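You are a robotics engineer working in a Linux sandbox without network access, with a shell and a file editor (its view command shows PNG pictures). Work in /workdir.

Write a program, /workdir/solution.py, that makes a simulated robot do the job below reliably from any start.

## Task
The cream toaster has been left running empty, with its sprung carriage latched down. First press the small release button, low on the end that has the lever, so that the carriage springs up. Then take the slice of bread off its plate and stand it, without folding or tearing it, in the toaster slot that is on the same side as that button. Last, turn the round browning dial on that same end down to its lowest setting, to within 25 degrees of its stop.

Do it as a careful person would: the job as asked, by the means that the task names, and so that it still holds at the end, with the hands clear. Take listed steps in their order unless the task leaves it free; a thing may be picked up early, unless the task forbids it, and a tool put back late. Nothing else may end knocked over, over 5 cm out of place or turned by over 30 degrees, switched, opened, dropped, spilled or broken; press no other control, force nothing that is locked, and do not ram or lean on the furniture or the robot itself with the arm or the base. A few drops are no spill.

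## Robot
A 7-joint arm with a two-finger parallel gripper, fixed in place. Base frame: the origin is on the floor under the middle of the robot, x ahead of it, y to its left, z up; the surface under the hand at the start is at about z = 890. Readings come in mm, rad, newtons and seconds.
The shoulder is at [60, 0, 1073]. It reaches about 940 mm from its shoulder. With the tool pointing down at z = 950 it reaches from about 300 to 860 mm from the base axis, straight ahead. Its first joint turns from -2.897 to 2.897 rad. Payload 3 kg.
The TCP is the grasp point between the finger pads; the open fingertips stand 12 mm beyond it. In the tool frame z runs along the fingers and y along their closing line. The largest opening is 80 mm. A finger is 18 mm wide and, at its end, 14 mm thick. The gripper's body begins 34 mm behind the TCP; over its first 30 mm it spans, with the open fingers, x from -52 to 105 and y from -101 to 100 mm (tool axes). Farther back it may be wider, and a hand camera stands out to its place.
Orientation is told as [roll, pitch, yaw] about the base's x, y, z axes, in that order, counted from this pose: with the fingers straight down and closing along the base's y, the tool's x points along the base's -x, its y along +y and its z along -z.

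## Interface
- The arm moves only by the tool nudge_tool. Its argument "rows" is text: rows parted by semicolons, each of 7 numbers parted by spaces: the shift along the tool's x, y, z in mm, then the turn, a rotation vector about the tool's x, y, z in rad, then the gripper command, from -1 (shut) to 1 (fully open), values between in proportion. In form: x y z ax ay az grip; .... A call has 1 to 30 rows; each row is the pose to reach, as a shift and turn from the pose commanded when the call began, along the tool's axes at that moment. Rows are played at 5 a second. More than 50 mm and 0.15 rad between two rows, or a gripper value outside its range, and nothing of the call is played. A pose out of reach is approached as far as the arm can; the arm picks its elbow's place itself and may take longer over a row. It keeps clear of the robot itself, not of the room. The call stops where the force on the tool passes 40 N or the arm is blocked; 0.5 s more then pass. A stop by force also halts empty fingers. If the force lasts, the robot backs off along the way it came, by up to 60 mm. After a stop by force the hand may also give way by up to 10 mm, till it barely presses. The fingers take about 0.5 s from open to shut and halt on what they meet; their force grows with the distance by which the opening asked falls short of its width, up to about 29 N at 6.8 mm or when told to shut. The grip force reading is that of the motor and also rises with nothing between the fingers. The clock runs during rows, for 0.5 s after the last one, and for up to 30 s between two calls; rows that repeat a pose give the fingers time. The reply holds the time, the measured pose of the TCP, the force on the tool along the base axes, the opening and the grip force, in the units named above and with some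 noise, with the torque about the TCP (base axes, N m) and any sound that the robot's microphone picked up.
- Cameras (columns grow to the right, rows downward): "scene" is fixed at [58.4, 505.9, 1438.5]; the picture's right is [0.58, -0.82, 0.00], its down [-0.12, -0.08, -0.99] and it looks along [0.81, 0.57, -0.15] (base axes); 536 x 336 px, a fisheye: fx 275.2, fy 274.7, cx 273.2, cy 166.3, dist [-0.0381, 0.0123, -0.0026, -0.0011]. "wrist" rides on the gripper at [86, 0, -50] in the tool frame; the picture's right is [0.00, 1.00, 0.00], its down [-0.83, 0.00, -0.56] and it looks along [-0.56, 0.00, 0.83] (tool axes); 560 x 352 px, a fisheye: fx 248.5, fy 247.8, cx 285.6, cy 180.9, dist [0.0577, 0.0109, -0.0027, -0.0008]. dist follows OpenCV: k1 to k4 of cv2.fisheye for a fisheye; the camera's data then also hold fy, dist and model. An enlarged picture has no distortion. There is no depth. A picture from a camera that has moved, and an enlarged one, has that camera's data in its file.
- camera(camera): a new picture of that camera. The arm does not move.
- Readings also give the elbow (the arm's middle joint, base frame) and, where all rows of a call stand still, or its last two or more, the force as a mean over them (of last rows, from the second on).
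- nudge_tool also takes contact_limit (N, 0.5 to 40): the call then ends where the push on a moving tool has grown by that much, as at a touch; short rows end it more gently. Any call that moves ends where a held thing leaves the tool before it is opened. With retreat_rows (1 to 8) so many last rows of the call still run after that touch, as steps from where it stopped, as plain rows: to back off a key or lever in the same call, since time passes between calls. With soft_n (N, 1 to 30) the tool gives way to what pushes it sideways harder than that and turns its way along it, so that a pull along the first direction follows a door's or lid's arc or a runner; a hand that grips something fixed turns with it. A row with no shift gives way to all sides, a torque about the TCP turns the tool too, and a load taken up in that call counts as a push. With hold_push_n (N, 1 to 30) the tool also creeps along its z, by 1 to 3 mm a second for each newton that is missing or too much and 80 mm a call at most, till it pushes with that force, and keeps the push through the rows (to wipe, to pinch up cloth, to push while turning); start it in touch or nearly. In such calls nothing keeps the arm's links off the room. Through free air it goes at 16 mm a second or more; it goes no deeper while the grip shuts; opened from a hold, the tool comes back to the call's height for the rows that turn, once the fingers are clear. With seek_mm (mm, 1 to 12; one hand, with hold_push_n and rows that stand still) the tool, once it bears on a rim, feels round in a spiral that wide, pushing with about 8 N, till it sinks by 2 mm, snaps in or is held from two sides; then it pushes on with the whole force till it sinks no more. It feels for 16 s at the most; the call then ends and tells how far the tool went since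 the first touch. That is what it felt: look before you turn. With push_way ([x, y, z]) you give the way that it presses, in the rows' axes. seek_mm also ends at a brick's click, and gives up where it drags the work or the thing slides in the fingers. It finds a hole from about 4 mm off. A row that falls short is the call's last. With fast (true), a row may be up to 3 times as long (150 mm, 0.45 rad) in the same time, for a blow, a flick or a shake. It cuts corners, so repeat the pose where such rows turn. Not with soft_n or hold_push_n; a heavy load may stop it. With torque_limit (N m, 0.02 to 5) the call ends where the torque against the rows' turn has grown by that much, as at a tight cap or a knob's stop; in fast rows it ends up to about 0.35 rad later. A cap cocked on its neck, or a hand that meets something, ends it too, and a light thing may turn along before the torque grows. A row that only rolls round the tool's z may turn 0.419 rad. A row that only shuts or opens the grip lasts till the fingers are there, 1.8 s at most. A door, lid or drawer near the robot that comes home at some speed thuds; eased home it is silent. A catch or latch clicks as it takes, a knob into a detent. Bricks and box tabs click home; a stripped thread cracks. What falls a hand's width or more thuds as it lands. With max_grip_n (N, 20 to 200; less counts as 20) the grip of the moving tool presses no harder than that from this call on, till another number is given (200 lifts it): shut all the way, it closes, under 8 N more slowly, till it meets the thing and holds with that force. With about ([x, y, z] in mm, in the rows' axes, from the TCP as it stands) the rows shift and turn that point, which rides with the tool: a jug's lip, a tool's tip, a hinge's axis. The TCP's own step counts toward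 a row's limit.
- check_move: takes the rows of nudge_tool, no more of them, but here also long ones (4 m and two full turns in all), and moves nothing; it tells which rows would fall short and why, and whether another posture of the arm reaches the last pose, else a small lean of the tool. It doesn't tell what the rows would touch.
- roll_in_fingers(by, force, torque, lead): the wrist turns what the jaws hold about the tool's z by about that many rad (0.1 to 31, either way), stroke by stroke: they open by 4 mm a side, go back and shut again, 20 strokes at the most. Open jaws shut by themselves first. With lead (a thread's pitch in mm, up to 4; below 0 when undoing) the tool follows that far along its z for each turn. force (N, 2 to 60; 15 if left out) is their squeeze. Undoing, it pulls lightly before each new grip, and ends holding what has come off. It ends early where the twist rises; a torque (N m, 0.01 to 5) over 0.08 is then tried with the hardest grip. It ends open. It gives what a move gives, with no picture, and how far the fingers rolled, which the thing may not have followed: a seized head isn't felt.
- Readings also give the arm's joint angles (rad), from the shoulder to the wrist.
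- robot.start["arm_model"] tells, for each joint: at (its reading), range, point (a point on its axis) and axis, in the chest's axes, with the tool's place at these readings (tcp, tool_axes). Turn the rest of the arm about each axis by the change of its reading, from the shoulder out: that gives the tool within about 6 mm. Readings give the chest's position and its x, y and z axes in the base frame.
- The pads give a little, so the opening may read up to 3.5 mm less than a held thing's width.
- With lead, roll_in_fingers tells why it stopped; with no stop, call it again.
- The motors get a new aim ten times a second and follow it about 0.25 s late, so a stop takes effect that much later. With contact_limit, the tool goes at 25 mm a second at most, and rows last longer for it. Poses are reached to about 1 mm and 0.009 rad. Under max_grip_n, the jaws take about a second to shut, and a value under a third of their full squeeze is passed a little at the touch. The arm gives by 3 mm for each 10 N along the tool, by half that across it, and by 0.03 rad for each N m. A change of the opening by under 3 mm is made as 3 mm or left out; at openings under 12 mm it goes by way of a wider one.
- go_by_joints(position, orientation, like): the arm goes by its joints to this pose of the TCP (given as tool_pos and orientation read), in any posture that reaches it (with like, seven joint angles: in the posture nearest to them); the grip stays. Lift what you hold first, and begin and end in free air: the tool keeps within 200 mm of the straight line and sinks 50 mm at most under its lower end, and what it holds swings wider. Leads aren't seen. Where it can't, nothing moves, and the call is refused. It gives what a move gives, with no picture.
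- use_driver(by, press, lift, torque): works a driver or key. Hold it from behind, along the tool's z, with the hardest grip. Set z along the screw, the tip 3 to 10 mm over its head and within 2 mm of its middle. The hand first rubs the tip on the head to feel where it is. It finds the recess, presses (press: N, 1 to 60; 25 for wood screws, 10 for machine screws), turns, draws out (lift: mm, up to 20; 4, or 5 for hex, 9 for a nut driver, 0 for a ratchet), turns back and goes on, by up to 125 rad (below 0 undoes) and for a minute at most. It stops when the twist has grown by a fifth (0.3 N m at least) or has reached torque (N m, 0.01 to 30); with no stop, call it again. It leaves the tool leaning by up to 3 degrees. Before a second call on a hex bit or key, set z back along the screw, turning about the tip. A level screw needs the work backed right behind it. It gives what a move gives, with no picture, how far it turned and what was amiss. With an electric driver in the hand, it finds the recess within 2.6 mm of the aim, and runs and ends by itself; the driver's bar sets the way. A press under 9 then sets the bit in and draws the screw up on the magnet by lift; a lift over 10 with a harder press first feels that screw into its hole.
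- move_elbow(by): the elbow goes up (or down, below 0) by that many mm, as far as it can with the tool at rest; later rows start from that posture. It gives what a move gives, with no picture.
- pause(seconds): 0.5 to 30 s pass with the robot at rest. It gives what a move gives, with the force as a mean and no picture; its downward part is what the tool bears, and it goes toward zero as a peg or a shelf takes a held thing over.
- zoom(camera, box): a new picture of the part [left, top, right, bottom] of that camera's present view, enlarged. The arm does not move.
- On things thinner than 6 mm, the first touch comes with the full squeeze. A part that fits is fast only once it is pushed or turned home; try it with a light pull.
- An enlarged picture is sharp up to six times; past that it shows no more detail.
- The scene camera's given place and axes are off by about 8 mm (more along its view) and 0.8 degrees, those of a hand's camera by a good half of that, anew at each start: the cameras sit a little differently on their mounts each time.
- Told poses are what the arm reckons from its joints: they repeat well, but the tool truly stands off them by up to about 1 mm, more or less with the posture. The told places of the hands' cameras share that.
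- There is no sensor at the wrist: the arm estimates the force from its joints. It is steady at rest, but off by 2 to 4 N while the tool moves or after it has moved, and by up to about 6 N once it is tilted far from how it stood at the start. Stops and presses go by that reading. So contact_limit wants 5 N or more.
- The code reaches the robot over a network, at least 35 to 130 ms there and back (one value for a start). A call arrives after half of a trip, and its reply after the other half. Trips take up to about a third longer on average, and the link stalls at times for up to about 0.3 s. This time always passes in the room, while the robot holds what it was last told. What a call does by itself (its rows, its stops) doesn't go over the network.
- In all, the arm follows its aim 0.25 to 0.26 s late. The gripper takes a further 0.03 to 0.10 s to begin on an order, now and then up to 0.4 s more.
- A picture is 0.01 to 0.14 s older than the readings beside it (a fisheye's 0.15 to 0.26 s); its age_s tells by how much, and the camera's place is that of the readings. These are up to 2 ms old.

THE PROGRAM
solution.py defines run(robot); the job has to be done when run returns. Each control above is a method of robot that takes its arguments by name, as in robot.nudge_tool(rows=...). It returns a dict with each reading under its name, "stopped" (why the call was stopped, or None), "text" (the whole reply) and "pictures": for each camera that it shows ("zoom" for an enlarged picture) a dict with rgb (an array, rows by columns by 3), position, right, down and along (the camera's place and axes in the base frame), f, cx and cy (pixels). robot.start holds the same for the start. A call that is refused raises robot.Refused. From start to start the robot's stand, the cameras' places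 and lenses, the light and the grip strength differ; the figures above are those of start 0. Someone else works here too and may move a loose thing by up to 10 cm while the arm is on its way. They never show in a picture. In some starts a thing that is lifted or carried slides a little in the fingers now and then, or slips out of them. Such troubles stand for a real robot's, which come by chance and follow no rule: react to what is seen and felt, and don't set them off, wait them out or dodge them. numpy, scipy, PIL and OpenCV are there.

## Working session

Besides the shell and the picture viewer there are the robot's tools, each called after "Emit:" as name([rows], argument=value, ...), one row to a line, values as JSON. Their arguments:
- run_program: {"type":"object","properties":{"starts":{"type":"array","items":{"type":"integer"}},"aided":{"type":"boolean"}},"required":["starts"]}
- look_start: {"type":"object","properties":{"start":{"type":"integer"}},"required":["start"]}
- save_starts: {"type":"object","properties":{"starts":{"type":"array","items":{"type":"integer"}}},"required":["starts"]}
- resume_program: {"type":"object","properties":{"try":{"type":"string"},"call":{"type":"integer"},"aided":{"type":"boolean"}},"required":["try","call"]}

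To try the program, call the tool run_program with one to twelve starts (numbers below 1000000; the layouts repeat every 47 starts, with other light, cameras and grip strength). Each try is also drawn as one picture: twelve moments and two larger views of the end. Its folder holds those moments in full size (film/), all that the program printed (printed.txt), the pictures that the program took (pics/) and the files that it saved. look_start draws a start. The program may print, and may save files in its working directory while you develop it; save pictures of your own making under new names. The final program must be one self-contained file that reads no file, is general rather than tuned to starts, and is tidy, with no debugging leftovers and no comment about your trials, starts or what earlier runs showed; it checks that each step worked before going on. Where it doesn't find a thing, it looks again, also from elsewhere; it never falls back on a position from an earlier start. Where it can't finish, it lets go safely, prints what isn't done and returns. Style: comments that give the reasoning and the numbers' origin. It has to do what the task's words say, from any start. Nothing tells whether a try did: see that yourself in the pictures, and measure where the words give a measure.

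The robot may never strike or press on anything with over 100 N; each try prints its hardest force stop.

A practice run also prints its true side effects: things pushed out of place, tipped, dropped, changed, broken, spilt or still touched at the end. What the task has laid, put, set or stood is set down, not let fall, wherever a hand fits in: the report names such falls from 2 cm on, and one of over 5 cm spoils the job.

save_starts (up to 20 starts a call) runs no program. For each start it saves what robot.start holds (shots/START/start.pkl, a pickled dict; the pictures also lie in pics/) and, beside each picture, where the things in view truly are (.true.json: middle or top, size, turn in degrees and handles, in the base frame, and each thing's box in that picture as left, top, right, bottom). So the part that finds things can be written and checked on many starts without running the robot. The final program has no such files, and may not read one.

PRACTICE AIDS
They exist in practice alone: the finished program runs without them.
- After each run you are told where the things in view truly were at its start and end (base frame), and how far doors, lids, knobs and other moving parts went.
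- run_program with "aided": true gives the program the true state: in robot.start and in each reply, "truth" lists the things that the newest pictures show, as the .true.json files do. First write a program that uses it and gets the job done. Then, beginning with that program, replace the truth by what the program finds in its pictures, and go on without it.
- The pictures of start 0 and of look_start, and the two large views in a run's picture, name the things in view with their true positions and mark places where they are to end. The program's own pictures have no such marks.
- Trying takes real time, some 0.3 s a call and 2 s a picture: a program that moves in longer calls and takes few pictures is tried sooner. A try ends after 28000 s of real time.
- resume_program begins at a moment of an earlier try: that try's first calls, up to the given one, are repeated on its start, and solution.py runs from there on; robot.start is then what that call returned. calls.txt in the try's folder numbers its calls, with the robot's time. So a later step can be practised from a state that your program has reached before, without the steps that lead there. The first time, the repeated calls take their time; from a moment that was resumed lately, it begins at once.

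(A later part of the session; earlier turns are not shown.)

```bash
cd /workdir; grep -B6 -A3 "pop" runs/053_start61234/log.txt | cut -c1-230; grep "calibrate" runs/053_start{61234,333333,250001}/log.txt; for r in 333333 250001; do echo; awk '/slice_stands/{f=1} f' runs/053_start$r/log.txt | cut -c1-150; done; grep -h pop runs/053*/log.txt runs/051*/log.txt | cut -c1-90
```

```text
32     Toaster face [619.0, 119.9] yaw 46.2 hand 1 merit 18.3 c 0.81 
35 v07 [488.8, 147.4, 1029.7] w 79.9 gf 0.1 q [0.7, -0.3, 0.5, 2.7, -0.2, 0.3, 0.6]
35     Toaster face [619.5, 119.5] yaw 46.5 hand 1 merit 19.4 c 0.84 
35     carriage_is_up False
38 v08 [563.4, 148.8, 957.9] w 79.9 gf 0.2 q [-0.0, 0.2, 1.1, 2.4, -1.7, 0.3, 1.8]
38     Toaster face [620.4, 119.5] yaw 46.5 hand 1 merit 15.7 c 0.81 
47   ! ['heard: pop, click'] stopped in row 2: the force on the tool passed its limit at 40 N (the readings are from after the stop); the commanded pose is now the measured one [599.2, 184.1, 932.1] w 0.0 gf 0.1
50 v09 [488.3, 146.2, 1030.3] w 79.9 gf 0.0 q [0.7, -0.3, 0.5, 2.7, -0.2, 0.3, 0.6]
50     Toaster face [618.5, 116.8] yaw 46.2 hand 1 merit 19.5 c 0.85 
50     carriage_is_up True
runs/053_start61234/log.txt:32     calibrate [-2.4 -1.4  4.9] [-11.4   1.5  -6.9]
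runs/053_start333333/log.txt:35     calibrate [ 4.   3.4 -2.4] [ 2.6 -0.2  8.7]
runs/053_start250001/log.txt:22     calibrate [-0.2  2.   5. ] [-7.5 -1.7 -2. ]

122     slice_stands True 
125 v20 [579.3, 101.0, 1260.4] w 80.0 gf 0.1 q [0.0, -0.3, 0.9, 1.8, 0.2, 1.2, 0.1]
125     Toaster face [668.5, 70.6] yaw 44.4 hand 1 merit 13.8 c 0.38 
128 v21 [537.9, 103.4, 1031.1] w 80.0 gf 0.1 q [0.1, -0.4, 1.1, 2.6, 0.4, 0.3, 0.1]
128     Toaster face [671.3, 69.7] yaw 45.2 hand 1 merit 19.6 c 0.85 
132 v22 [616.2, 69.2, 957.3] w 80.0 gf 0.0 q [-1.4, -0.3, 2.4, 2.5, 0.0, -0.2, 0.3]
132     Toaster face [673.7, 72.7] yaw 45.2 hand 1 merit 14.9 c 0.78 
132     Toaster face [673.7, 72.7] yaw 45.2 hand 1 merit 14.9 c 0.78 
132     dial_angle 90.0 
146   ! ['heard: click'] None [653.4, 70.7, 931.8] w 23.2 gf 23.1
158 v23 [540.5, 98.0, 1030.6] w 80.0 gf 0.0 q [-1.2, 0.3, 2.3, 2.5, -0.9, 0.4, 1.0]
158     Toaster face [671.1, 73.1] yaw 45.9 hand 1 merit 19.8 c 0.86 
161 v24 [615.5, 72.8, 957.8] w 80.0 gf 0.1 q [-1.3, -0.3, 2.2, 2.4, -0.8, -0.2, 1.0]
161     Toaster face [673.5, 74.3] yaw 45.9 hand 1 merit 14.5 c 0.76 
161     Toaster face [673.5, 74.3] yaw 45.9 hand 1 merit 14.5 c 0.76 
161     dial_angle 20.0 
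167   ! ['heard: click'] None [653.5, 73.0, 930.4] w 23.3 gf 23.9
172 v25 [540.4, 99.8, 1029.3] w 80.0 gf 0.0 q [-1.4, 0.2, 2.5, 2.5, -0.8, 0.3, 0.9]
172     Toaster face [671.6, 76.0] yaw 46.4 hand 1 merit 19.6 c 0.85 
175 v26 [617.0, 74.5, 958.2] w 80.0 gf 0.0 q [-1.3, -0.3, 2.1, 2.3, -1.1, -0.2, 1.3]
175     Toaster face [675.2, 77.3] yaw 46.4 hand 1 merit 15.3 c 0.79 
175     Toaster face [675.2, 77.3] yaw 46.4 hand 1 merit 15.3 c 0.79 
175     dial_angle 4.0 

133     slice_stands True 
137 v20 [527.5, 50.5, 1260.7] w 79.9 gf 0.0 q [0.1, -0.5, 0.7, 2.0, 0.3, 1.3, -0.1]
137     Toaster face [616.5, 19.9] yaw 45.3 hand 1 merit 13.1 c 0.36 
140 v21 [486.1, 49.1, 1030.8] w 79.9 gf 0.1 q [0.3, -0.5, 0.8, 2.8, 0.6, 0.3, -0.2]
140     Toaster face [618.8, 19.8] yaw 46.1 hand 1 merit 19.5 c 0.85 
144 v22 [564.6, 18.2, 958.0] w 79.9 gf 0.1 q [-1.2, -0.1, 2.1, 2.7, -0.0, -0.3, 0.2]
144     Toaster face [620.1, 20.2] yaw 46.1 hand 1 merit 15.8 c 0.82 
144     Toaster face [620.1, 20.2] yaw 46.1 hand 1 merit 15.8 c 0.82 
144     dial_angle 98.0 
158   ! ['heard: click'] None [600.8, 19.4, 931.6] w 23.0 gf 34.2
166   ! ['heard: click'] None [601.3, 20.2, 931.5] w 23.0 gf 34.2
171 v23 [488.2, 47.7, 1029.3] w 79.9 gf 0.0 q [0.7, -0.4, 0.3, 2.8, -0.0, 0.2, 0.2]
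171     Toaster face [619.3, 19.3] yaw 46.1 hand 1 merit 19.2 c 0.84 
175 v24 [564.1, 18.5, 958.0] w 79.9 gf 0.0 q [-1.1, -0.2, 1.9, 2.7, -0.2, -0.3, 0.4]
175     Toaster face [622.8, 20.4] yaw 46.1 hand 1 merit 15.6 c 0.81 
175     Toaster face [622.8, 20.4] yaw 46.1 hand 1 merit 15.6 c 0.81 
175     dial_angle 12.0 
188 v25 [488.8, 45.5, 1030.2] w 79.9 gf 0.0 q [0.7, -0.4, 0.4, 2.8, 0.1, 0.2, 0.1]
188     Toaster face [619.3, 18.8] yaw 46.3 hand 1 merit 19.7 c 0.86 
191 v26 [564.9, 17.9, 957.9] w 79.9 gf 0.0 q [-1.1, -0.1, 2.0, 2.7, -0.2, -0.3, 0.3]
191     Toaster face [622.0, 19.9] yaw 46.3 hand 1 merit 15.5 c 0.81 
191     Toaster face [622.0, 19.9] yaw 46.3 hand 1 merit 15.5 c 0.81 
191     dial_angle 10.0 
39   ! ['heard: pop, click'] None [550.2, 186.0, 931.5] w 0.0 gf 22.5
37   ! ['heard: click, pop'] None [599.8, 132.9, 931.5] w 0.0 gf 18.3
37   ! ['heard: pop, click'] None [599.6, 134.8, 931.7] w 0.0 gf 16.0
40   ! ['heard: pop, click'] None [600.1, 134.2, 931.2] w 0.0 gf 21.2
36   ! ['heard: pop, click'] None [599.6, 84.4, 931.0] w 0.0 gf 34.1
46   ! ['heard: pop, click'] None [649.3, 137.3, 932.0] w 0.0 gf 30.7
39   ! ['heard: pop'] None [599.4, 135.4, 931.6] w 0.0 gf 25.6
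40   ! ['heard: pop'] None [599.8, 132.4, 930.8] w 0.0 gf 21.2
47   ! ['heard: pop, click'] stopped in row 2: the force on the tool passed its limit at 4
37   ! ['heard: pop, click'] None [600.3, 185.0, 931.7] w 0.0 gf 15.7
37   ! ['heard: pop, click'] None [599.8, 183.9, 931.3] w 0.0 gf 24.9
38   ! ['heard: pop, click'] None [649.5, 184.1, 931.6] w 0.0 gf 29.9
41   ! ['heard: click, pop'] None [549.7, 185.1, 931.6] w 0.0 gf 23.2
39   ! ['heard: pop, click'] None [650.7, 134.2, 931.4] w 0.0 gf 29.0
```

```bash
cd /workdir && ls && cat dev/build.sh && wc -l src/*.py
```

```text
dev
pics
runs
shots
solution.py
src
start0
view
#!/bin/bash
cd /workdir; cat src/*.py > solution.py
[ "$1" = final ] || cat dev/hook.py >> solution.py
python -m py_compile solution.py && rm -rf __pycache__
   72 src/10_base.py
  105 src/30_view.py
  171 src/40_things.py
   86 src/50_slice.py
  113 src/60_arm.py
  431 src/70_job.py
  978 total
```

```bash
cd /workdir && dev/build.sh final && wc -l solution.py && sed -n 1,340p solution.py
```

```text
978 solution.py
"""Release the toaster's carriage, stand the slice in the button's slot, turn the dial down.

The wrist camera finds everything: shape models of the toaster, the plate and the slice are fitted
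to its pictures, first from high up and once more just before each touch, because things may be
moved meanwhile. Lengths are in mm, angles in degrees, places in the base frame. The things' sizes
are measured from pictures rectified onto their faces; the hand's sizes are those of the task.
"""
from contextlib import suppress

import cv2
import numpy as np
from scipy.spatial.transform import Rotation

UP = np.array([0.0, 0.0, 1.0])
WORKTOP = 890.0        # its height, as the task gives it
MOVED = 132.0          # how far round its last place a thing is sought; it may be moved by 100 mm


class Trouble(Exception):
    """A step can't be finished."""


# ------------------------------------------------------------------ geometry

def unit(v):
    return np.asarray(v, float) / np.linalg.norm(v)


def level(v):
    """v without its height."""
    return np.asarray(v, float) * [1, 1, 0]


def apart(p, q):
    """The level distance between two points."""
    return np.linalg.norm(level(p - q), axis=-1)


def heading(angle):
    return np.array([np.cos(np.radians(angle)), np.sin(np.radians(angle)), 0.0])


def bearing(v):
    return np.degrees(np.arctan2(v[1], v[0]))


def turn(axis, angle):
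    return Rotation.from_rotvec(np.radians(angle) * unit(axis)).as_matrix()


def plane(centre, half, step):
    """A level square grid of points round centre."""
    x, y = np.meshgrid(*[np.arange(-half, half + step / 2, step)] * 2)
    return centre + np.dstack([x, y, 0 * x])


def past_circle(point, way, middle, radius):
    """How far point lies beyond where its line along way leaves the circle; below 0 inside."""
    off = point - middle
    return off @ way - np.sqrt(max((off @ way) ** 2 - off @ off + radius ** 2, 0))


def tool_axes(ahead, pitch, camera=None):
    """Axes of a tool that points along the level direction ahead, pitch degrees downward.

    The camera sits on the tool's +x side. It trails below the tool, with the jaws closing level,
    unless camera gives another direction for it.
    """
    z = np.cos(np.radians(pitch)) * ahead - np.sin(np.radians(pitch)) * UP
    x = -ahead if camera is None else camera
    x = unit(x - z * (x @ z))
    return np.column_stack([x, np.cross(z, x), z])


# ------------------------------------------------------------------ pictures

class View:
    """A picture of the wrist camera, with the tool's pose and opening at that time."""

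    def __init__(self, picture, tcp, axes, opening, mount):
        self.picture, self.tcp, self.axes, self.mount = picture, tcp, axes, mount
        self.fisheye = picture.get("model") == "fisheye"
        self.focal = np.array([picture["f"], picture.get("fy", picture["f"])])
        self.middle = np.array([picture["cx"], picture["cy"]])
        # Logarithms make contrasts the same under any light; the 8 calms the grain in the dark.
        colour = np.log(picture["rgb"].astype(np.float32) + 8)
        self.light = colour.mean(axis=2)
        self.warmth = colour[..., 0] - colour[..., 2]
        hidden = self._hidden(opening)
        self.light[hidden] = self.warmth[hidden] = np.nan

    def camera(self):
        """The camera's place and axes, corrected by the mount's error (shift, turn; tool axes)."""
        told = np.column_stack([self.picture[k] for k in ("right", "down", "along")])
        return (self.picture["position"] + self.axes @ self.mount[:3],
                Rotation.from_rotvec(self.axes @ self.mount[3:]).as_matrix() @ told)

    def _bend(self, angle):
        return np.polyval([*self.picture["dist"][::-1], 1], angle ** 2)

    def _hidden(self, opening):
        """Pixels that show the hand itself or the dim border of the lens's circle."""
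        rows, columns = self.light.shape
        c = (np.dstack(np.meshgrid(np.arange(columns), np.arange(rows))) - self.middle) / self.focal
        off = np.linalg.norm(c, axis=2) + 1e-9
        angle = np.arctan(off)
        for _ in range(6 if self.fisheye else 0):
            angle = off / self._bend(angle)
        place, axes = self.camera()
        rays = np.dstack([c * (np.sin(angle) / off)[..., None], np.cos(angle)]) @ axes.T @ self.axes
        eye = (place - self.tcp) @ self.axes
        # Where each ray meets the fingers' near flank (tool x = 9); their links widen backwards.
        reach = (9 - eye[0]) / np.minimum(rays[..., 0], -1e-6)
        y, z = np.abs(eye[1] + reach * rays[..., 1]), eye[2] + reach * rays[..., 2]
        finger = (z < 16) & (y > 0.4 * opening - 6) & (y < opening / 2 + 20 + 1.1 * (12 - z))
        return finger | (z < -22) | (angle > np.radians(64))

    def pixels(self, points):
        place, axes = self.camera()
        c = ((points - place) @ axes).astype(np.float32)
        if self.fisheye:
            off = np.hypot(c[..., 0], c[..., 1]) + 1e-6
            angle = np.minimum(np.arctan2(off, c[..., 2]), 1.5)
            scale = angle * self._bend(angle) / off
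        else:
            scale = 1 / np.maximum(c[..., 2], 1e-3)
        return c[..., :2] * scale[..., None] * self.focal + self.middle

    def sample(self, image, points):
        """The image's values at points in space; NaN where this view doesn't show them."""
        px = self.pixels(points).astype(np.float32).reshape(-1, 2)
        rows = np.pad(px, ((0, -len(px) % 512), (0, 0))).reshape(-1, 512, 2)  # remap wants a sheet
        values = cv2.remap(image, rows, None, cv2.INTER_LINEAR, borderValue=np.nan)
        return values.ravel()[:len(px)].reshape(points.shape[:-1])

    def brown(self, points):
        """Crust is 0.6 to 0.9 warmer than the room's middle tone, whatever the colour cast."""
        return self.sample(self.warmth, points) - np.nanmedian(self.warmth) > 0.4


def blur(image, sigma):
    """Gaussian blur that leaves NaN pixels out."""
    known = np.isfinite(image).astype(np.float32)
    return (cv2.GaussianBlur(np.nan_to_num(image), (0, 0), sigma)
            / (cv2.GaussianBlur(known, (0, 0), sigma) + 1e-6))


def calibrate(views, centre, mount):
    """Find the error of the camera's mount, several mm, and write it into mount.

    The worktop's veins must land on the same spots when the views are laid onto its plane.
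    Coarse to fine, this solves for the shift and turn that make them agree. Reflections and
    standing things disagree whatever the mount, so each patch counts by how well it matches.
    """
    spread = np.array([4, 4, 4, 0.008, 0.008, 0.008])     # the task's figures, in mm and rad
    for step in (6, 6, 6, 4, 4, 3, 3, 2, 2, 1.5, 1.5, 1.5):
        points = plane(level(centre) + WORKTOP * UP, 260, step)
        layers = []
        for view in views:
            image = view.sample(view.light, points)
            veins = blur(image, 1) - blur(image, 4)
            veins /= np.sqrt(blur(veins ** 2, 6)) + 0.01
            veins[np.isnan(image)] = np.nan
            dy, dx = np.gradient(veins, step)
            # Moving the ray by m moves its hit on the plane by m - ray * m_z / ray_z.
            ray = points - view.camera()[0]
            slope = np.dstack([dx, dy, -(dx * ray[..., 0] + dy * ray[..., 1]) / ray[..., 2]])
            layers.append((veins, np.dstack([slope @ view.axes, np.cross(ray, slope) @ view.axes])))
        normal, pull = np.diag(spread ** -2.0), -mount / spread ** 2
        for i, (a, change_a) in enumerate(layers):
            for b, change_b in layers[:i]:
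                shared = np.isfinite(change_a[..., 0] + change_b[..., 0] + a + b)
                weight = 0.05 * np.clip(blur(a * b, 6)[shared], 0, 1) ** 4
                change = (change_a - change_b)[shared]
                normal += change.T @ (change * weight[:, None])
                pull += change.T @ ((a - b)[shared] * weight)
        mount += np.linalg.solve(normal, pull)


# ------------------------------------------------------------------ rigid things, by their edges

# On the toaster, a runs inward from the middle of the lever's end, b sideways toward the button,
# and z is the height.
HALF_LENGTH, HALF_WIDTH, TOP, CARRIAGE = 135.0, 84.0, 1080.0, 1010.0
SLOT_B, BUTTON_B, DIAL_B, CONTROLS_Z = 28.0, 30.0, -30.0, 928.0
BUTTON_OUT, DIAL_OUT = 4.0, 12.0           # how far they stand out of the shell
PLATE_RADIUS, RIM = 100.0, 909.5
PLATE_PROFILE = ([58, 74, 84, 94, 100], [896, 901, 904.5, 909, 910])     # radius, height


def edge(point, bright, reach, normal=UP, second=None):
    """A point on a dark-to-bright edge: the way to the bright side, how far from it both sides
    keep their shade, and the normals that must face the camera for it to show."""
    return [*point, *bright, *normal, *(normal if second is None else second), reach]


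def toaster_edges(hand):
    """The toaster's edges round its middle; hand is 1 with the button on the left, else -1."""
    a, b, z = np.diag([1, hand, 1])
    edges = []
    for s in (-1, 1):
        # The chrome round the slots may mirror light or dark, so both of its borders are listed.
        for side, end in ((44, 84), (52, 91.5)):
            edges += [edge(k * a + s * side * b + TOP * z, s * b, 16) for k in (-70, -25, 25, 70)]
            edges += [edge(s * end * a + k * b + TOP * z, s * a, 16) for k in (-28, 28)]
        # The cream shell ends on a black plinth.
        edges += [edge(s * 134.5 * a + k * b + 906.5 * z, z, 15, s * a) for k in (-40, -15, 15, 40)]
        edges += [edge(k * a + s * HALF_WIDTH * b + 906.5 * z, z, 15, s * b)
                  for k in (-75, -25, 25, 75)]
        # The lever runs in a slit 6.5 mm wide.
        edges += [edge(-133 * a + s * 3.2 * b + k * z, s * b, 3, -a) for k in (992, 1004, 1016)]
    # A knob's outline is its foot on the side toward the camera, and its tip on the far side.
    for middle, radius, out in ((DIAL_B, 11, DIAL_OUT), (BUTTON_B, 6, BUTTON_OUT)):
        for angle in np.radians(np.arange(22.5, 360, 45)):
            n = np.cos(angle) * b + np.sin(angle) * z
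            foot = -HALF_LENGTH * a + middle * b + CONTROLS_Z * z + radius * n
            edges += [edge(foot, n, 0.7 * radius, -a, n),
                      edge(foot - out * a, n, 0.7 * radius, -a, -n)]
    return np.array(edges)


def edge_contrasts(view, edges, poses, offset):
    """For poses (x, y, yaw): the contrast, from -1 to 1, across each edge; NaN if it is hidden."""
    cos, sin = np.cos(np.radians(poses[:, 2:])), np.sin(np.radians(poses[:, 2:]))

    def turned(v):
        return np.dstack([cos * v[:, 0] - sin * v[:, 1], sin * v[:, 0] + cos * v[:, 1],
                          0 * cos + v[:, 2]])

    points = turned(edges[:, :3]) + level(poses)[:, None]
    sight = view.camera()[0] - points
    distance = np.linalg.norm(sight, axis=2)
    gap = np.minimum(np.maximum(offset, distance / view.focal[0]), edges[:, 12])  # a pixel at least
    across = turned(edges[:, 3:6]) * gap[..., None]
    contrast = np.tanh(view.sample(view.light, points + across)
                       - view.sample(view.light, points - across))
    shows = (((turned(edges[:, 6:9]) * sight).sum(axis=2) > 0.2 * distance)
             & ((turned(edges[:, 9:12]) * sight).sum(axis=2) > 0))
    return np.where(shows, contrast, np.nan)


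def fit_edges(view, edges, centre, radius, yaws):
    """The pose (x, y, yaw) within radius of centre that the view bears out best, with the mean
    contrast of its edges and their number. The best few of a coarse grid are each refined."""
    def merit(poses, offset):
        # An edge that should show and doesn't counts against the pose.
        return np.nansum(edge_contrasts(view, edges, poses, offset) - 0.1, axis=1)

    spots = level(plane(centre, radius, 12).reshape(-1, 3))
    in_sight = np.isfinite(view.sample(view.light, spots + edges[:, 2].mean() * UP))
    spots = spots[in_sight | (apart(spots, centre) < 150)]
    poses = np.concatenate([spots + yaw * UP for yaw in yaws])
    merits = np.concatenate([merit(poses[k:k + 2000], 15) for k in range(0, len(poses), 2000)])
    near = np.mgrid[-2:3, -2:3, -2:3].reshape(3, -1).T * [1, 1, 0.6 * (len(yaws) > 1)]
    near = np.unique(near, axis=0)
    fits = []
    for _ in range(8):
        pose = poses[np.argmax(merits)]
        merits[np.linalg.norm(poses - pose, axis=1) < 30] = -np.inf
        # Turns go round the edges in sight, so that a turn doesn't need a shift to make up for it.
        shown = np.isfinite(edge_contrasts(view, edges, pose[None], 2)[0])
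        pivot = turn(UP, pose[2]) @ np.average(edges[:, :3], axis=0, weights=shown + 1e-6)
        moves = near - np.radians(near[:, 2:]) * np.cross(UP, pivot)
        for step in (6, 4, 2.5, 1.5, 1, 0.6, 0.3):
            pose = (pose + step * moves)[np.argmax(merit(pose + step * moves, 1.2 * step))]
        fits.append(pose)
    pose = fits[np.argmax(merit(np.array(fits), 2))]
    contrast = edge_contrasts(view, edges, pose[None], 2)[0]
    count = np.isfinite(contrast).sum()
    return pose, np.nansum(contrast) / max(count, 1), count


def find_plate(view, centre, radius):
    """The middle of the plate, or None. Its rim gives a contrast of 0.5 or more, veins 0.15."""
    edges = np.array([edge(PLATE_RADIUS * heading(k) + RIM * UP, -heading(k), 12)
                      for k in range(0, 360, 9)])
    pose, contrast, count = fit_edges(view, edges, centre, radius, [0])
    return level(pose) if contrast > 0.3 and count >= 15 else None


def find_front_edge(view, yaw):
    """A point on the worktop's front edge and the way outward, or None. Seen from in front, the
    dark stone and its shadow end 60 mm under the top, where the pale cupboard begins."""
    edges = np.array([edge((0, k, WORKTOP - 60), (-1, 0, 0), 12) for k in range(-200, 201, 16)])
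    centre = view.camera()[0] + 100 * heading(yaw)
    pose, contrast, count = fit_edges(view, edges, centre, 108, yaw + np.arange(-30, 31, 10))
    return (level(pose), -heading(pose[2])) if contrast > 0.3 and count >= 12 else None


class Toaster:
    """The toaster as a view shows it within radius of centre."""

    def __init__(self, view, centre, radius, yaws=None, hands=(1, -1)):
        if yaws is None:                       # any turn that leaves the controls within reach
            yaws = bearing(centre) + np.arange(-120, 121, 12)
        fits = []
        for hand in hands:
            pose, contrast, count = fit_edges(view, toaster_edges(hand), centre, radius, yaws)
            fits.append(((contrast - 0.1) * count, hand, pose, contrast))
        self.merit, self.hand, pose, self.contrast = max(fits, key=lambda fit: fit[0])
        self.middle, self.yaw = level(pose), pose[2]
        self.inward, self.side = heading(self.yaw), self.hand * heading(self.yaw + 90)
        # The toaster scores 10 to 25, chance fits on other things under 5.
        self.found = self.merit > 7

    def at(self, a, b, z):
        return self.middle + (a - HALF_LENGTH) * self.inward + b * self.side + z * UP

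    def clearance(self, point):
        """The level distance of point from the toaster's footprint."""
        off = np.abs([(point - self.middle) @ way for way in (self.inward, self.side)])
        return np.linalg.norm(np.maximum(off - [HALF_LENGTH, HALF_WIDTH], 0))

    def again(self, view):
        """The same toaster in a new view. From high up the dial and the button look much alike,
        so it is the low views that decide which side the button is on."""
        hands = (1, -1) if view.tcp[2] < TOP + 30 else [self.hand]
        return Toaster(view, self.middle, MOVED, self.yaw + np.arange(-30, 31, 10), hands)

    def nearby(self, view):
        """The best fit in a close view that starts from this pose and keeps its yaw."""
        return Toaster(view, self.middle, 0, [self.yaw], [self.hand])

    def seems_unmoved(self, view):
        """Close views judge the toaster's place well across it, but poorly along it."""
        near = self.nearby(view)
        shift = near.middle - self.middle
        return near.contrast > 0.3 and abs(shift @ self.side) < 5 and abs(shift @ self.inward) < 20

    def carriage_is_up(self, view):
        """The black lever (34 mm wide) hides the cream on both sides of its slit, at z = 970
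        when latched and 75 mm higher when free."""
        b, z = np.meshgrid([-12, -9, 9, 12], [-3, 0, 3])
        spots = self.at(-15, b[..., None], z[..., None])
        low, high = (np.nanmean(view.sample(view.light, spots + k * UP)) for k in (970, 1045))
        return low - high > 0.3

    def dial_angle(self, view):
        """The angle of the dial's white mark, clockwise from the lowest setting at twelve o'clock,
        or None. The scale spans 250 degrees; the count breaks in the middle of the rest."""
```

```bash
cd /workdir && sed -n 340,660p solution.py
```

```text
        or None. The scale spans 250 degrees; the count breaks in the middle of the rest."""
        angles = np.arange(-54, 306, 2)
        right = -self.hand * np.sin(np.radians(angles))[:, None, None]
        high = np.cos(np.radians(angles))[:, None, None]
        radii = np.arange(5, 8.6, 0.5)[:, None]
        spokes = self.at(-DIAL_OUT, DIAL_B + radii * right, CONTROLS_Z + radii * high)
        light = view.sample(view.light, spokes).mean(axis=1)
        light = sum(np.roll(light, k) for k in range(-3, 4)) / 7
        return float(angles[np.argmax(light)]) if light.max() - np.median(light) > 0.3 else None


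# ------------------------------------------------------------------ the slice, by its crust

# The middle line of the crust on the slice's face (one half; x runs toward the loaf's crown).
HALF_OUTLINE = [(-55.5, 0), (-55.8, 36), (-52.5, 43), (-46.5, 47), (-36, 48.7), (-20, 47.7),
                (0, 48), (14, 47), (25, 52.8), (34, 54.6), (43, 50.7), (49.5, 43), (53, 33),
                (55.5, 17)]
OUTLINE = np.array(HALF_OUTLINE + [(55.7, 0)] + [(x, -y) for x, y in HALF_OUTLINE[:0:-1]])
CORNERS = np.array([(-53, 44.5), (45.5, 49.5), (45.5, -49.5), (-53, -44.5)])
THICKNESS = 12.0


def match_slice(view, centre, slope, radius, step, yaws):
    """The best (quality, middle, yaw) of the outline on a sloping plane through centre."""
    reach = 72                                 # half the slice's diagonal
    points = plane(centre, radius + reach, step)
    points[..., 2] += (points - centre) @ slope
    # Crust is a band under 18 mm wide that is warmer than both its sides.
    crust = cv2.morphologyEx(np.nan_to_num(view.sample(view.warmth, points)), cv2.MORPH_TOPHAT,
                             np.ones([int(18 / step) | 1] * 2, np.uint8))
    crust = np.clip(crust / 0.3, 0, 1)
    # Crumb is plain and about as bright as anything in the room.
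    light = np.nan_to_num(view.sample(view.light, points)) - np.nanpercentile(view.light, 95)
    crumb = np.float32(np.clip((light + 1.0) / 0.4, 0, 1) * (1 - crust))
    crust = cv2.GaussianBlur(cv2.dilate(crust, np.ones((3, 3), np.uint8)), (0, 0), 0.7)
    half, best = int(reach / step), (-1.0, centre, 0.0)
    for yaw in yaws:
        outline = OUTLINE @ turn(UP, yaw)[:2, :2].T / step
        line, inside = np.zeros((2, 2 * half + 1, 2 * half + 1), np.float32)
        cv2.polylines(line, [np.int32(16 * (outline + half))], True, 1, shift=4)
        cv2.fillPoly(inside, [np.int32(16 * (0.85 * outline + half))], 1, shift=4)
        quality = (cv2.matchTemplate(crust, line / line.sum(), cv2.TM_CCORR)
                   * cv2.matchTemplate(crumb, inside / inside.sum(), cv2.TM_CCORR) ** 2)
        row, column = np.unravel_index(np.argmax(quality), quality.shape)
        if quality[row, column] > best[0]:
            best = (quality[row, column], points[row + half, column + half], yaw)
    return best


class Slice:
    """The lying slice as a view shows it within radius of centre, and the plate if that is near."""

    def __init__(self, view, centre, radius):
        centre, slope = level(centre) + RIM * UP, np.zeros(3)
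        _, centre, yaw = match_slice(view, centre, slope, radius, 2.5, range(0, 360, 6))
        self.plate = find_plate(view, centre, PLATE_RADIUS + 80)
        self.on_plate = self.plate is not None and apart(centre, self.plate) < PLATE_RADIUS - 5
        if self.on_plate:
            # Off the plate's middle it rides up on the rim: by 12 mm and 1 in 5.5 when 70 mm off.
            slope = 0.0026 * level(centre - self.plate)
            centre = centre + 0.165 * apart(centre, self.plate) * UP
        else:
            centre = level(centre) + (WORKTOP + THICKNESS) * UP
        # The four sides look much alike at the coarse scale, so all four turns are tried again.
        yaws = [yaw + quarter + k for quarter in (0, 90, 180, 270) for k in np.arange(-6, 7, 1.5)]
        self.quality, centre, self.yaw = match_slice(view, centre, slope, 14, 1.0, yaws)
        self.middle = level(centre)
        self.corners, self.outline = (self.middle + shape @ turn(UP, self.yaw).T[:2]
                                      for shape in (CORNERS, OUTLINE))
        # A slice scores 0.5 to 0.95, the worktop's veins and other things under 0.3.
        self.found = self.quality > 0.4


def held_slice(view):
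    """The camera sees a held slice edge-on, as a band of crust that runs out from the jaws to the
    next corner. Gives the tool's (x, y) of the band's end at tool z = 28, or None without one."""
    y, x = np.meshgrid(np.arange(-30, 30.1, 0.5), np.arange(22, 90, 0.5))
    brown = np.uint8(view.brown(view.tcp + np.dstack([x, y, 0 * x + 28]) @ view.axes.T))
    brown = cv2.morphologyEx(brown, cv2.MORPH_OPEN, np.ones((5, 13), np.uint8))  # half as thick
    count, labels, stats, _ = cv2.connectedComponentsWithStats(brown)
    bands = [k for k in range(1, count)
             if stats[k, cv2.CC_STAT_TOP] == 0 and stats[k, cv2.CC_STAT_HEIGHT] > 40]
    if not bands:
        return None
    band = labels == max(bands, key=lambda k: stats[k, cv2.CC_STAT_AREA])
    end = x[band].max()
    return np.array([end, y[band & (x > end - 8)].mean()])


def slice_stands(view, toaster):
    """Whether a view from the side shows 60 mm of crust where a seated slice has its top edge:
    100 to 110 mm above the carriage, give or take its lean."""
    a, z = np.meshgrid(np.arange(45, 225.0), CARRIAGE + np.arange(88, 125.0))
    brown = view.brown(toaster.at(a[..., None], SLOT_B, z[..., None]))
    return (brown.sum(axis=0) >= 3).sum() > 60


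# ------------------------------------------------------------------ the arm

OPEN = 80.0
PINCH = 3.0                                # holds the crumb with 3 to 5 N; 7 N would dent it
TIP = 12.0                                 # from the TCP to the fingertips
LEADING_EDGE = np.array([-9.0, 0.0, TIP])  # of the fingertips, when the tool is pitched forward


class Arm:
    """Moves given in the base frame, on top of nudge_tool."""

    def __init__(self, robot):
        self.robot, self.opening, self.mount = robot, OPEN, np.zeros(6)
        self._read(robot.start)

    def _read(self, reply):
        self.reply, self.tcp = reply, np.array(reply["tool_pos"], float)
        self.axes = Rotation.from_euler("xyz", reply["orientation"]).as_matrix() * [-1, 1, -1]

    def _swing(self, axes):
        return Rotation.from_matrix(self.axes.T @ axes).as_rotvec()

    def play(self, steps, **options):
        """Go through steps of (tcp, axes, opening). True unless the robot stopped on the way."""
        for first in range(0, len(steps), 30):
            part = steps[first:first + 30]
            rows = "; ".join("%.2f %.2f %.2f %.4f %.4f %.4f %.3f" % (
                *(tcp - self.tcp) @ self.axes, *self._swing(axes), 2 * opening / OPEN - 1)
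                for tcp, axes, opening in part)
            self.opening = part[-1][2]
            self._read(self.robot.nudge_tool(rows=rows, **options))
            if self.reply["stopped"]:
                return False
        return True

    def move(self, tcp=None, axes=None, opening=None, stride=40.0, rest=0, **options):
        """Go straight, stride mm a row, then stand for rest rows. True if the tool got there."""
        tcp = self.tcp if tcp is None else tcp
        axes = self.axes if axes is None else axes
        opening = self.opening if opening is None else opening
        for _ in range(4):
            shift, swing = tcp - self.tcp, self._swing(axes)
            count = int(max(np.linalg.norm(shift) / stride, np.linalg.norm(swing) / 0.11)) + 1
            steps = [(self.tcp + k * shift, self.axes @ Rotation.from_rotvec(k * swing).as_matrix(),
                      opening) for k in np.arange(1, count + 1) / count]
            if self.play(steps + steps[-1:] * rest, **options):
                return self.is_at(tcp, axes)
            # Crumb that yields in the pinch is also reported as a thing that has left the tool,
            # so the move goes on, and whether the slice is still there is checked afterwards.
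            if "left the tool" not in self.reply["stopped"]:
                break
        return False

    def travel(self, tcp, axes):
        """Go through free air with the hand open. Where a joint comes to its end on the way, as
        when the wrist has flipped over, the arm goes on in the posture that it began in."""
        if self.move(tcp, axes, OPEN) or self.reply["stopped"]:
            return
        orientation = Rotation.from_matrix(axes * [-1, 1, -1]).as_euler("xyz")
        with suppress(self.robot.Refused):
            self._read(self.robot.go_by_joints(position=tcp.tolist(),
                                               orientation=orientation.tolist(),
                                               like=self.robot.start["joint angles"]))

    def is_at(self, tcp, axes):
        return np.linalg.norm(tcp - self.tcp) < 4 and np.linalg.norm(self._swing(axes)) < 0.04

    def rise(self, height):
        if self.tcp[2] < height:
            self.move(level(self.tcp) + height * UP)

    def grip(self, opening):
        self.move(opening=opening, rest=1)

    def look(self):
        # A picture is up to 0.26 s older than its pose, and the arm settles 0.25 s late.
        self._read(self.robot.pause(seconds=0.5))
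        picture = self.robot.camera(camera="wrist")["pictures"]["wrist"]
        return View(picture, self.tcp, self.axes, self.reply["grip_width"], self.mount)

    def holds_slice(self):
        """By feel (empty jaws read under 0.3 N), and by eye before it is given up for lost."""
        return self.opening == PINCH and (self.reply["grip_force"] > 1.2
                                          or held_slice(self.look()) is not None)


class Scoop:
    """Poses of a hand that reaches along ahead under a corner of the slice which stands out over
    an edge. foot lies under that edge, 30 mm lower than the corner."""

    PITCH = 41                             # any flatter, and the hand's body meets the worktop

    def __init__(self, foot, ahead):
        self.foot, self.ahead = foot, ahead
        across = np.cross(UP, ahead)
        # With the camera toward the base, the wrist's last joint stays far from its ends.
        self.camera = -np.sign(across @ foot) * across
        self.axes = self.pitched(self.PITCH)
        self.upper_jaw = np.sign(self.axes[2, 1])
        # The lower finger rises as the jaws close, so the corner is bent up only gently.
        self.closing = [self.step(*step) for step in (
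            (-4, 20), (-4, 25, 70), (-3, 30, 58), (-1, 35, 46), (2, 39, 34), (4, 43, 24),
            (6, 46, 16))]

    def pitched(self, pitch):
        return tool_axes(self.ahead, pitch, self.camera)

    def step(self, past, height, opening=OPEN):
        """The lower finger's inner tip that far past the edge and that high above foot."""
        tip = self.foot + past * self.ahead + height * UP
        return tip + self.axes @ [0, self.upper_jaw * opening / 2, -TIP], self.axes, opening


# ------------------------------------------------------------------ the job

HIGH = 1260.0          # the fingers, and a slice that hangs 125 mm from them, clear all things here
# At this pitch the fingertips reach the controls, 38 mm above the worktop, while the camera stays
# off the worktop and the hand's body off the lever.
CONTROL_PITCH = 50
OVERHANG = 38.0        # over the plate's rim: a finger fits under the corner, and nothing tips
SUPPORT = 18.0         # how far the slice's middle stays inside the worktop's edge
ASIDE = 130.0          # any nearer the front of the base, the elbow can't fold enough for a scoop


class Job:
    def __init__(self, robot):
        self.arm = Arm(robot)
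        # Where things were last seen.
        self.toaster = self.slice_near = self.plate = self.front_edge = None
        self.upper_jaw = 1

    # ---- finding things

    def search(self, kind):
        """Look out over the worktop from high up, first ahead and then to both sides."""
        arm = self.arm
        arm.rise(HIGH - 60)
        for aim in bearing(arm.tcp) + np.array([0, -35, 35, -70, 70]):
            now = bearing(arm.tcp)
            for way in np.linspace(now, aim, int(abs(aim - now) / 40) + 2)[1:]:    # round the base
                arm.travel(380 * heading(way) + HIGH * UP, tool_axes(heading(way), 72))
            thing = kind(arm.look(), 650 * heading(aim), 420)
            if thing.found:
                return thing
        raise Trouble(f"the {kind.__name__.lower()} is nowhere to be seen")

    def view_from(self, a, b, z, pitch, skew=0):
        """A view from a place given in the toaster's measures. It needn't be reached exactly."""
        ahead = heading(self.toaster.yaw + self.toaster.hand * skew)
        self.arm.move(self.toaster.at(a, b, z), tool_axes(ahead, pitch))
        return self.arm.look()

    def update_toaster(self, view):
        """Take over the toaster's pose from the view. Gives its shift, or None if it isn't seen."""
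        before, seen = self.toaster, self.toaster.again(view)
        if not seen.found:
            return None
        self.toaster = seen
        return max(apart(seen.at(a, 0, 0), before.at(a, 0, 0)) for a in (0, HALF_LENGTH))

    def sight_toaster(self, b=0):
        """Measure the toaster from where its top and its end both show, wherever it is now."""
        for _ in range(4):
            view = self.view_from(-90, b, HIGH, 76)
            shift = self.update_toaster(view)
            if shift is not None and shift < 30:
                return view
            if shift is None and self.arm.holds_slice():
                b = -b                         # the slice may be hiding it
            elif shift is None:
                self.toaster = self.search(Toaster)
        raise Trouble("the toaster can't be made out")

    def calibrate_camera(self):
        """Three turns of the hand over the bare worktop before the toaster, and a low view."""
        views = [self.sight_toaster()]
        views += [self.view_from(-150, b, 1180, 85, skew) for b, skew in ((90, -45), (-90, 45))]
        views.append(self.view_from(-150, 0, 1090, 65))
        calibrate(views, self.toaster.at(-100, 0, 0), self.arm.mount)
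        self.update_toaster(views[-1])

    def face_controls(self):
        """Stand before the lever's end and measure it. From here the controls are seen steeply
        enough to give their distance to about 2 mm."""
        for _ in range(4):
            view = self.view_from(-130, 0, 1030, 60)
            shift = self.update_toaster(view)
            if shift is not None and shift < 15:
                return view
            if shift is None:
                self.arm.rise(HIGH)
                self.sight_toaster()
        raise Trouble("the toaster's controls can't be made out")

    def close_in(self, b):
        """Go to 55 mm before the controls. Gives the view there, or None if the toaster has been
        moved meanwhile."""
        view = self.view_from(-55, b, CONTROLS_Z + 30, CONTROL_PITCH)
        return view if self.toaster.seems_unmoved(view) else None

    def control_step(self, a, b, swing, opening):
        """The fingertips at the controls' height, the hand swung clockwise round them."""
        axes = turn(self.toaster.inward, swing) @ tool_axes(self.toaster.inward, CONTROL_PITCH)
        return self.toaster.at(a, b, CONTROLS_Z) - axes @ LEADING_EDGE, axes, opening

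    def sight_slice(self):
        """Measure the lying slice from straight above, wherever it is now."""
        arm = self.arm
        for _ in range(5):
            aim = self.search(Slice).middle if self.slice_near is None else self.slice_near
            height = TOP + (-10 if self.toaster.clearance(aim) > 170 else 80)
            arm.rise(height)
            # The camera looks forward past the fingers; this puts the slice mid-picture.
            arm.move(aim - 10 * unit(aim) + height * UP, tool_axes(unit(aim), 90), OPEN)
            seen = Slice(arm.look(), aim, MOVED)
            self.slice_near = seen.middle if seen.found else None
            if seen.found and apart(seen.middle, aim) < 30:
                self.plate = self.plate if seen.plate is None else seen.plate
                return seen
        raise Trouble("the slice can't be made out")

    def sight_front_edge(self):
        """The camera has to be out in front of the worktop, as near to the base as it gets."""
        inward, side = self.toaster.inward, self.toaster.side
```

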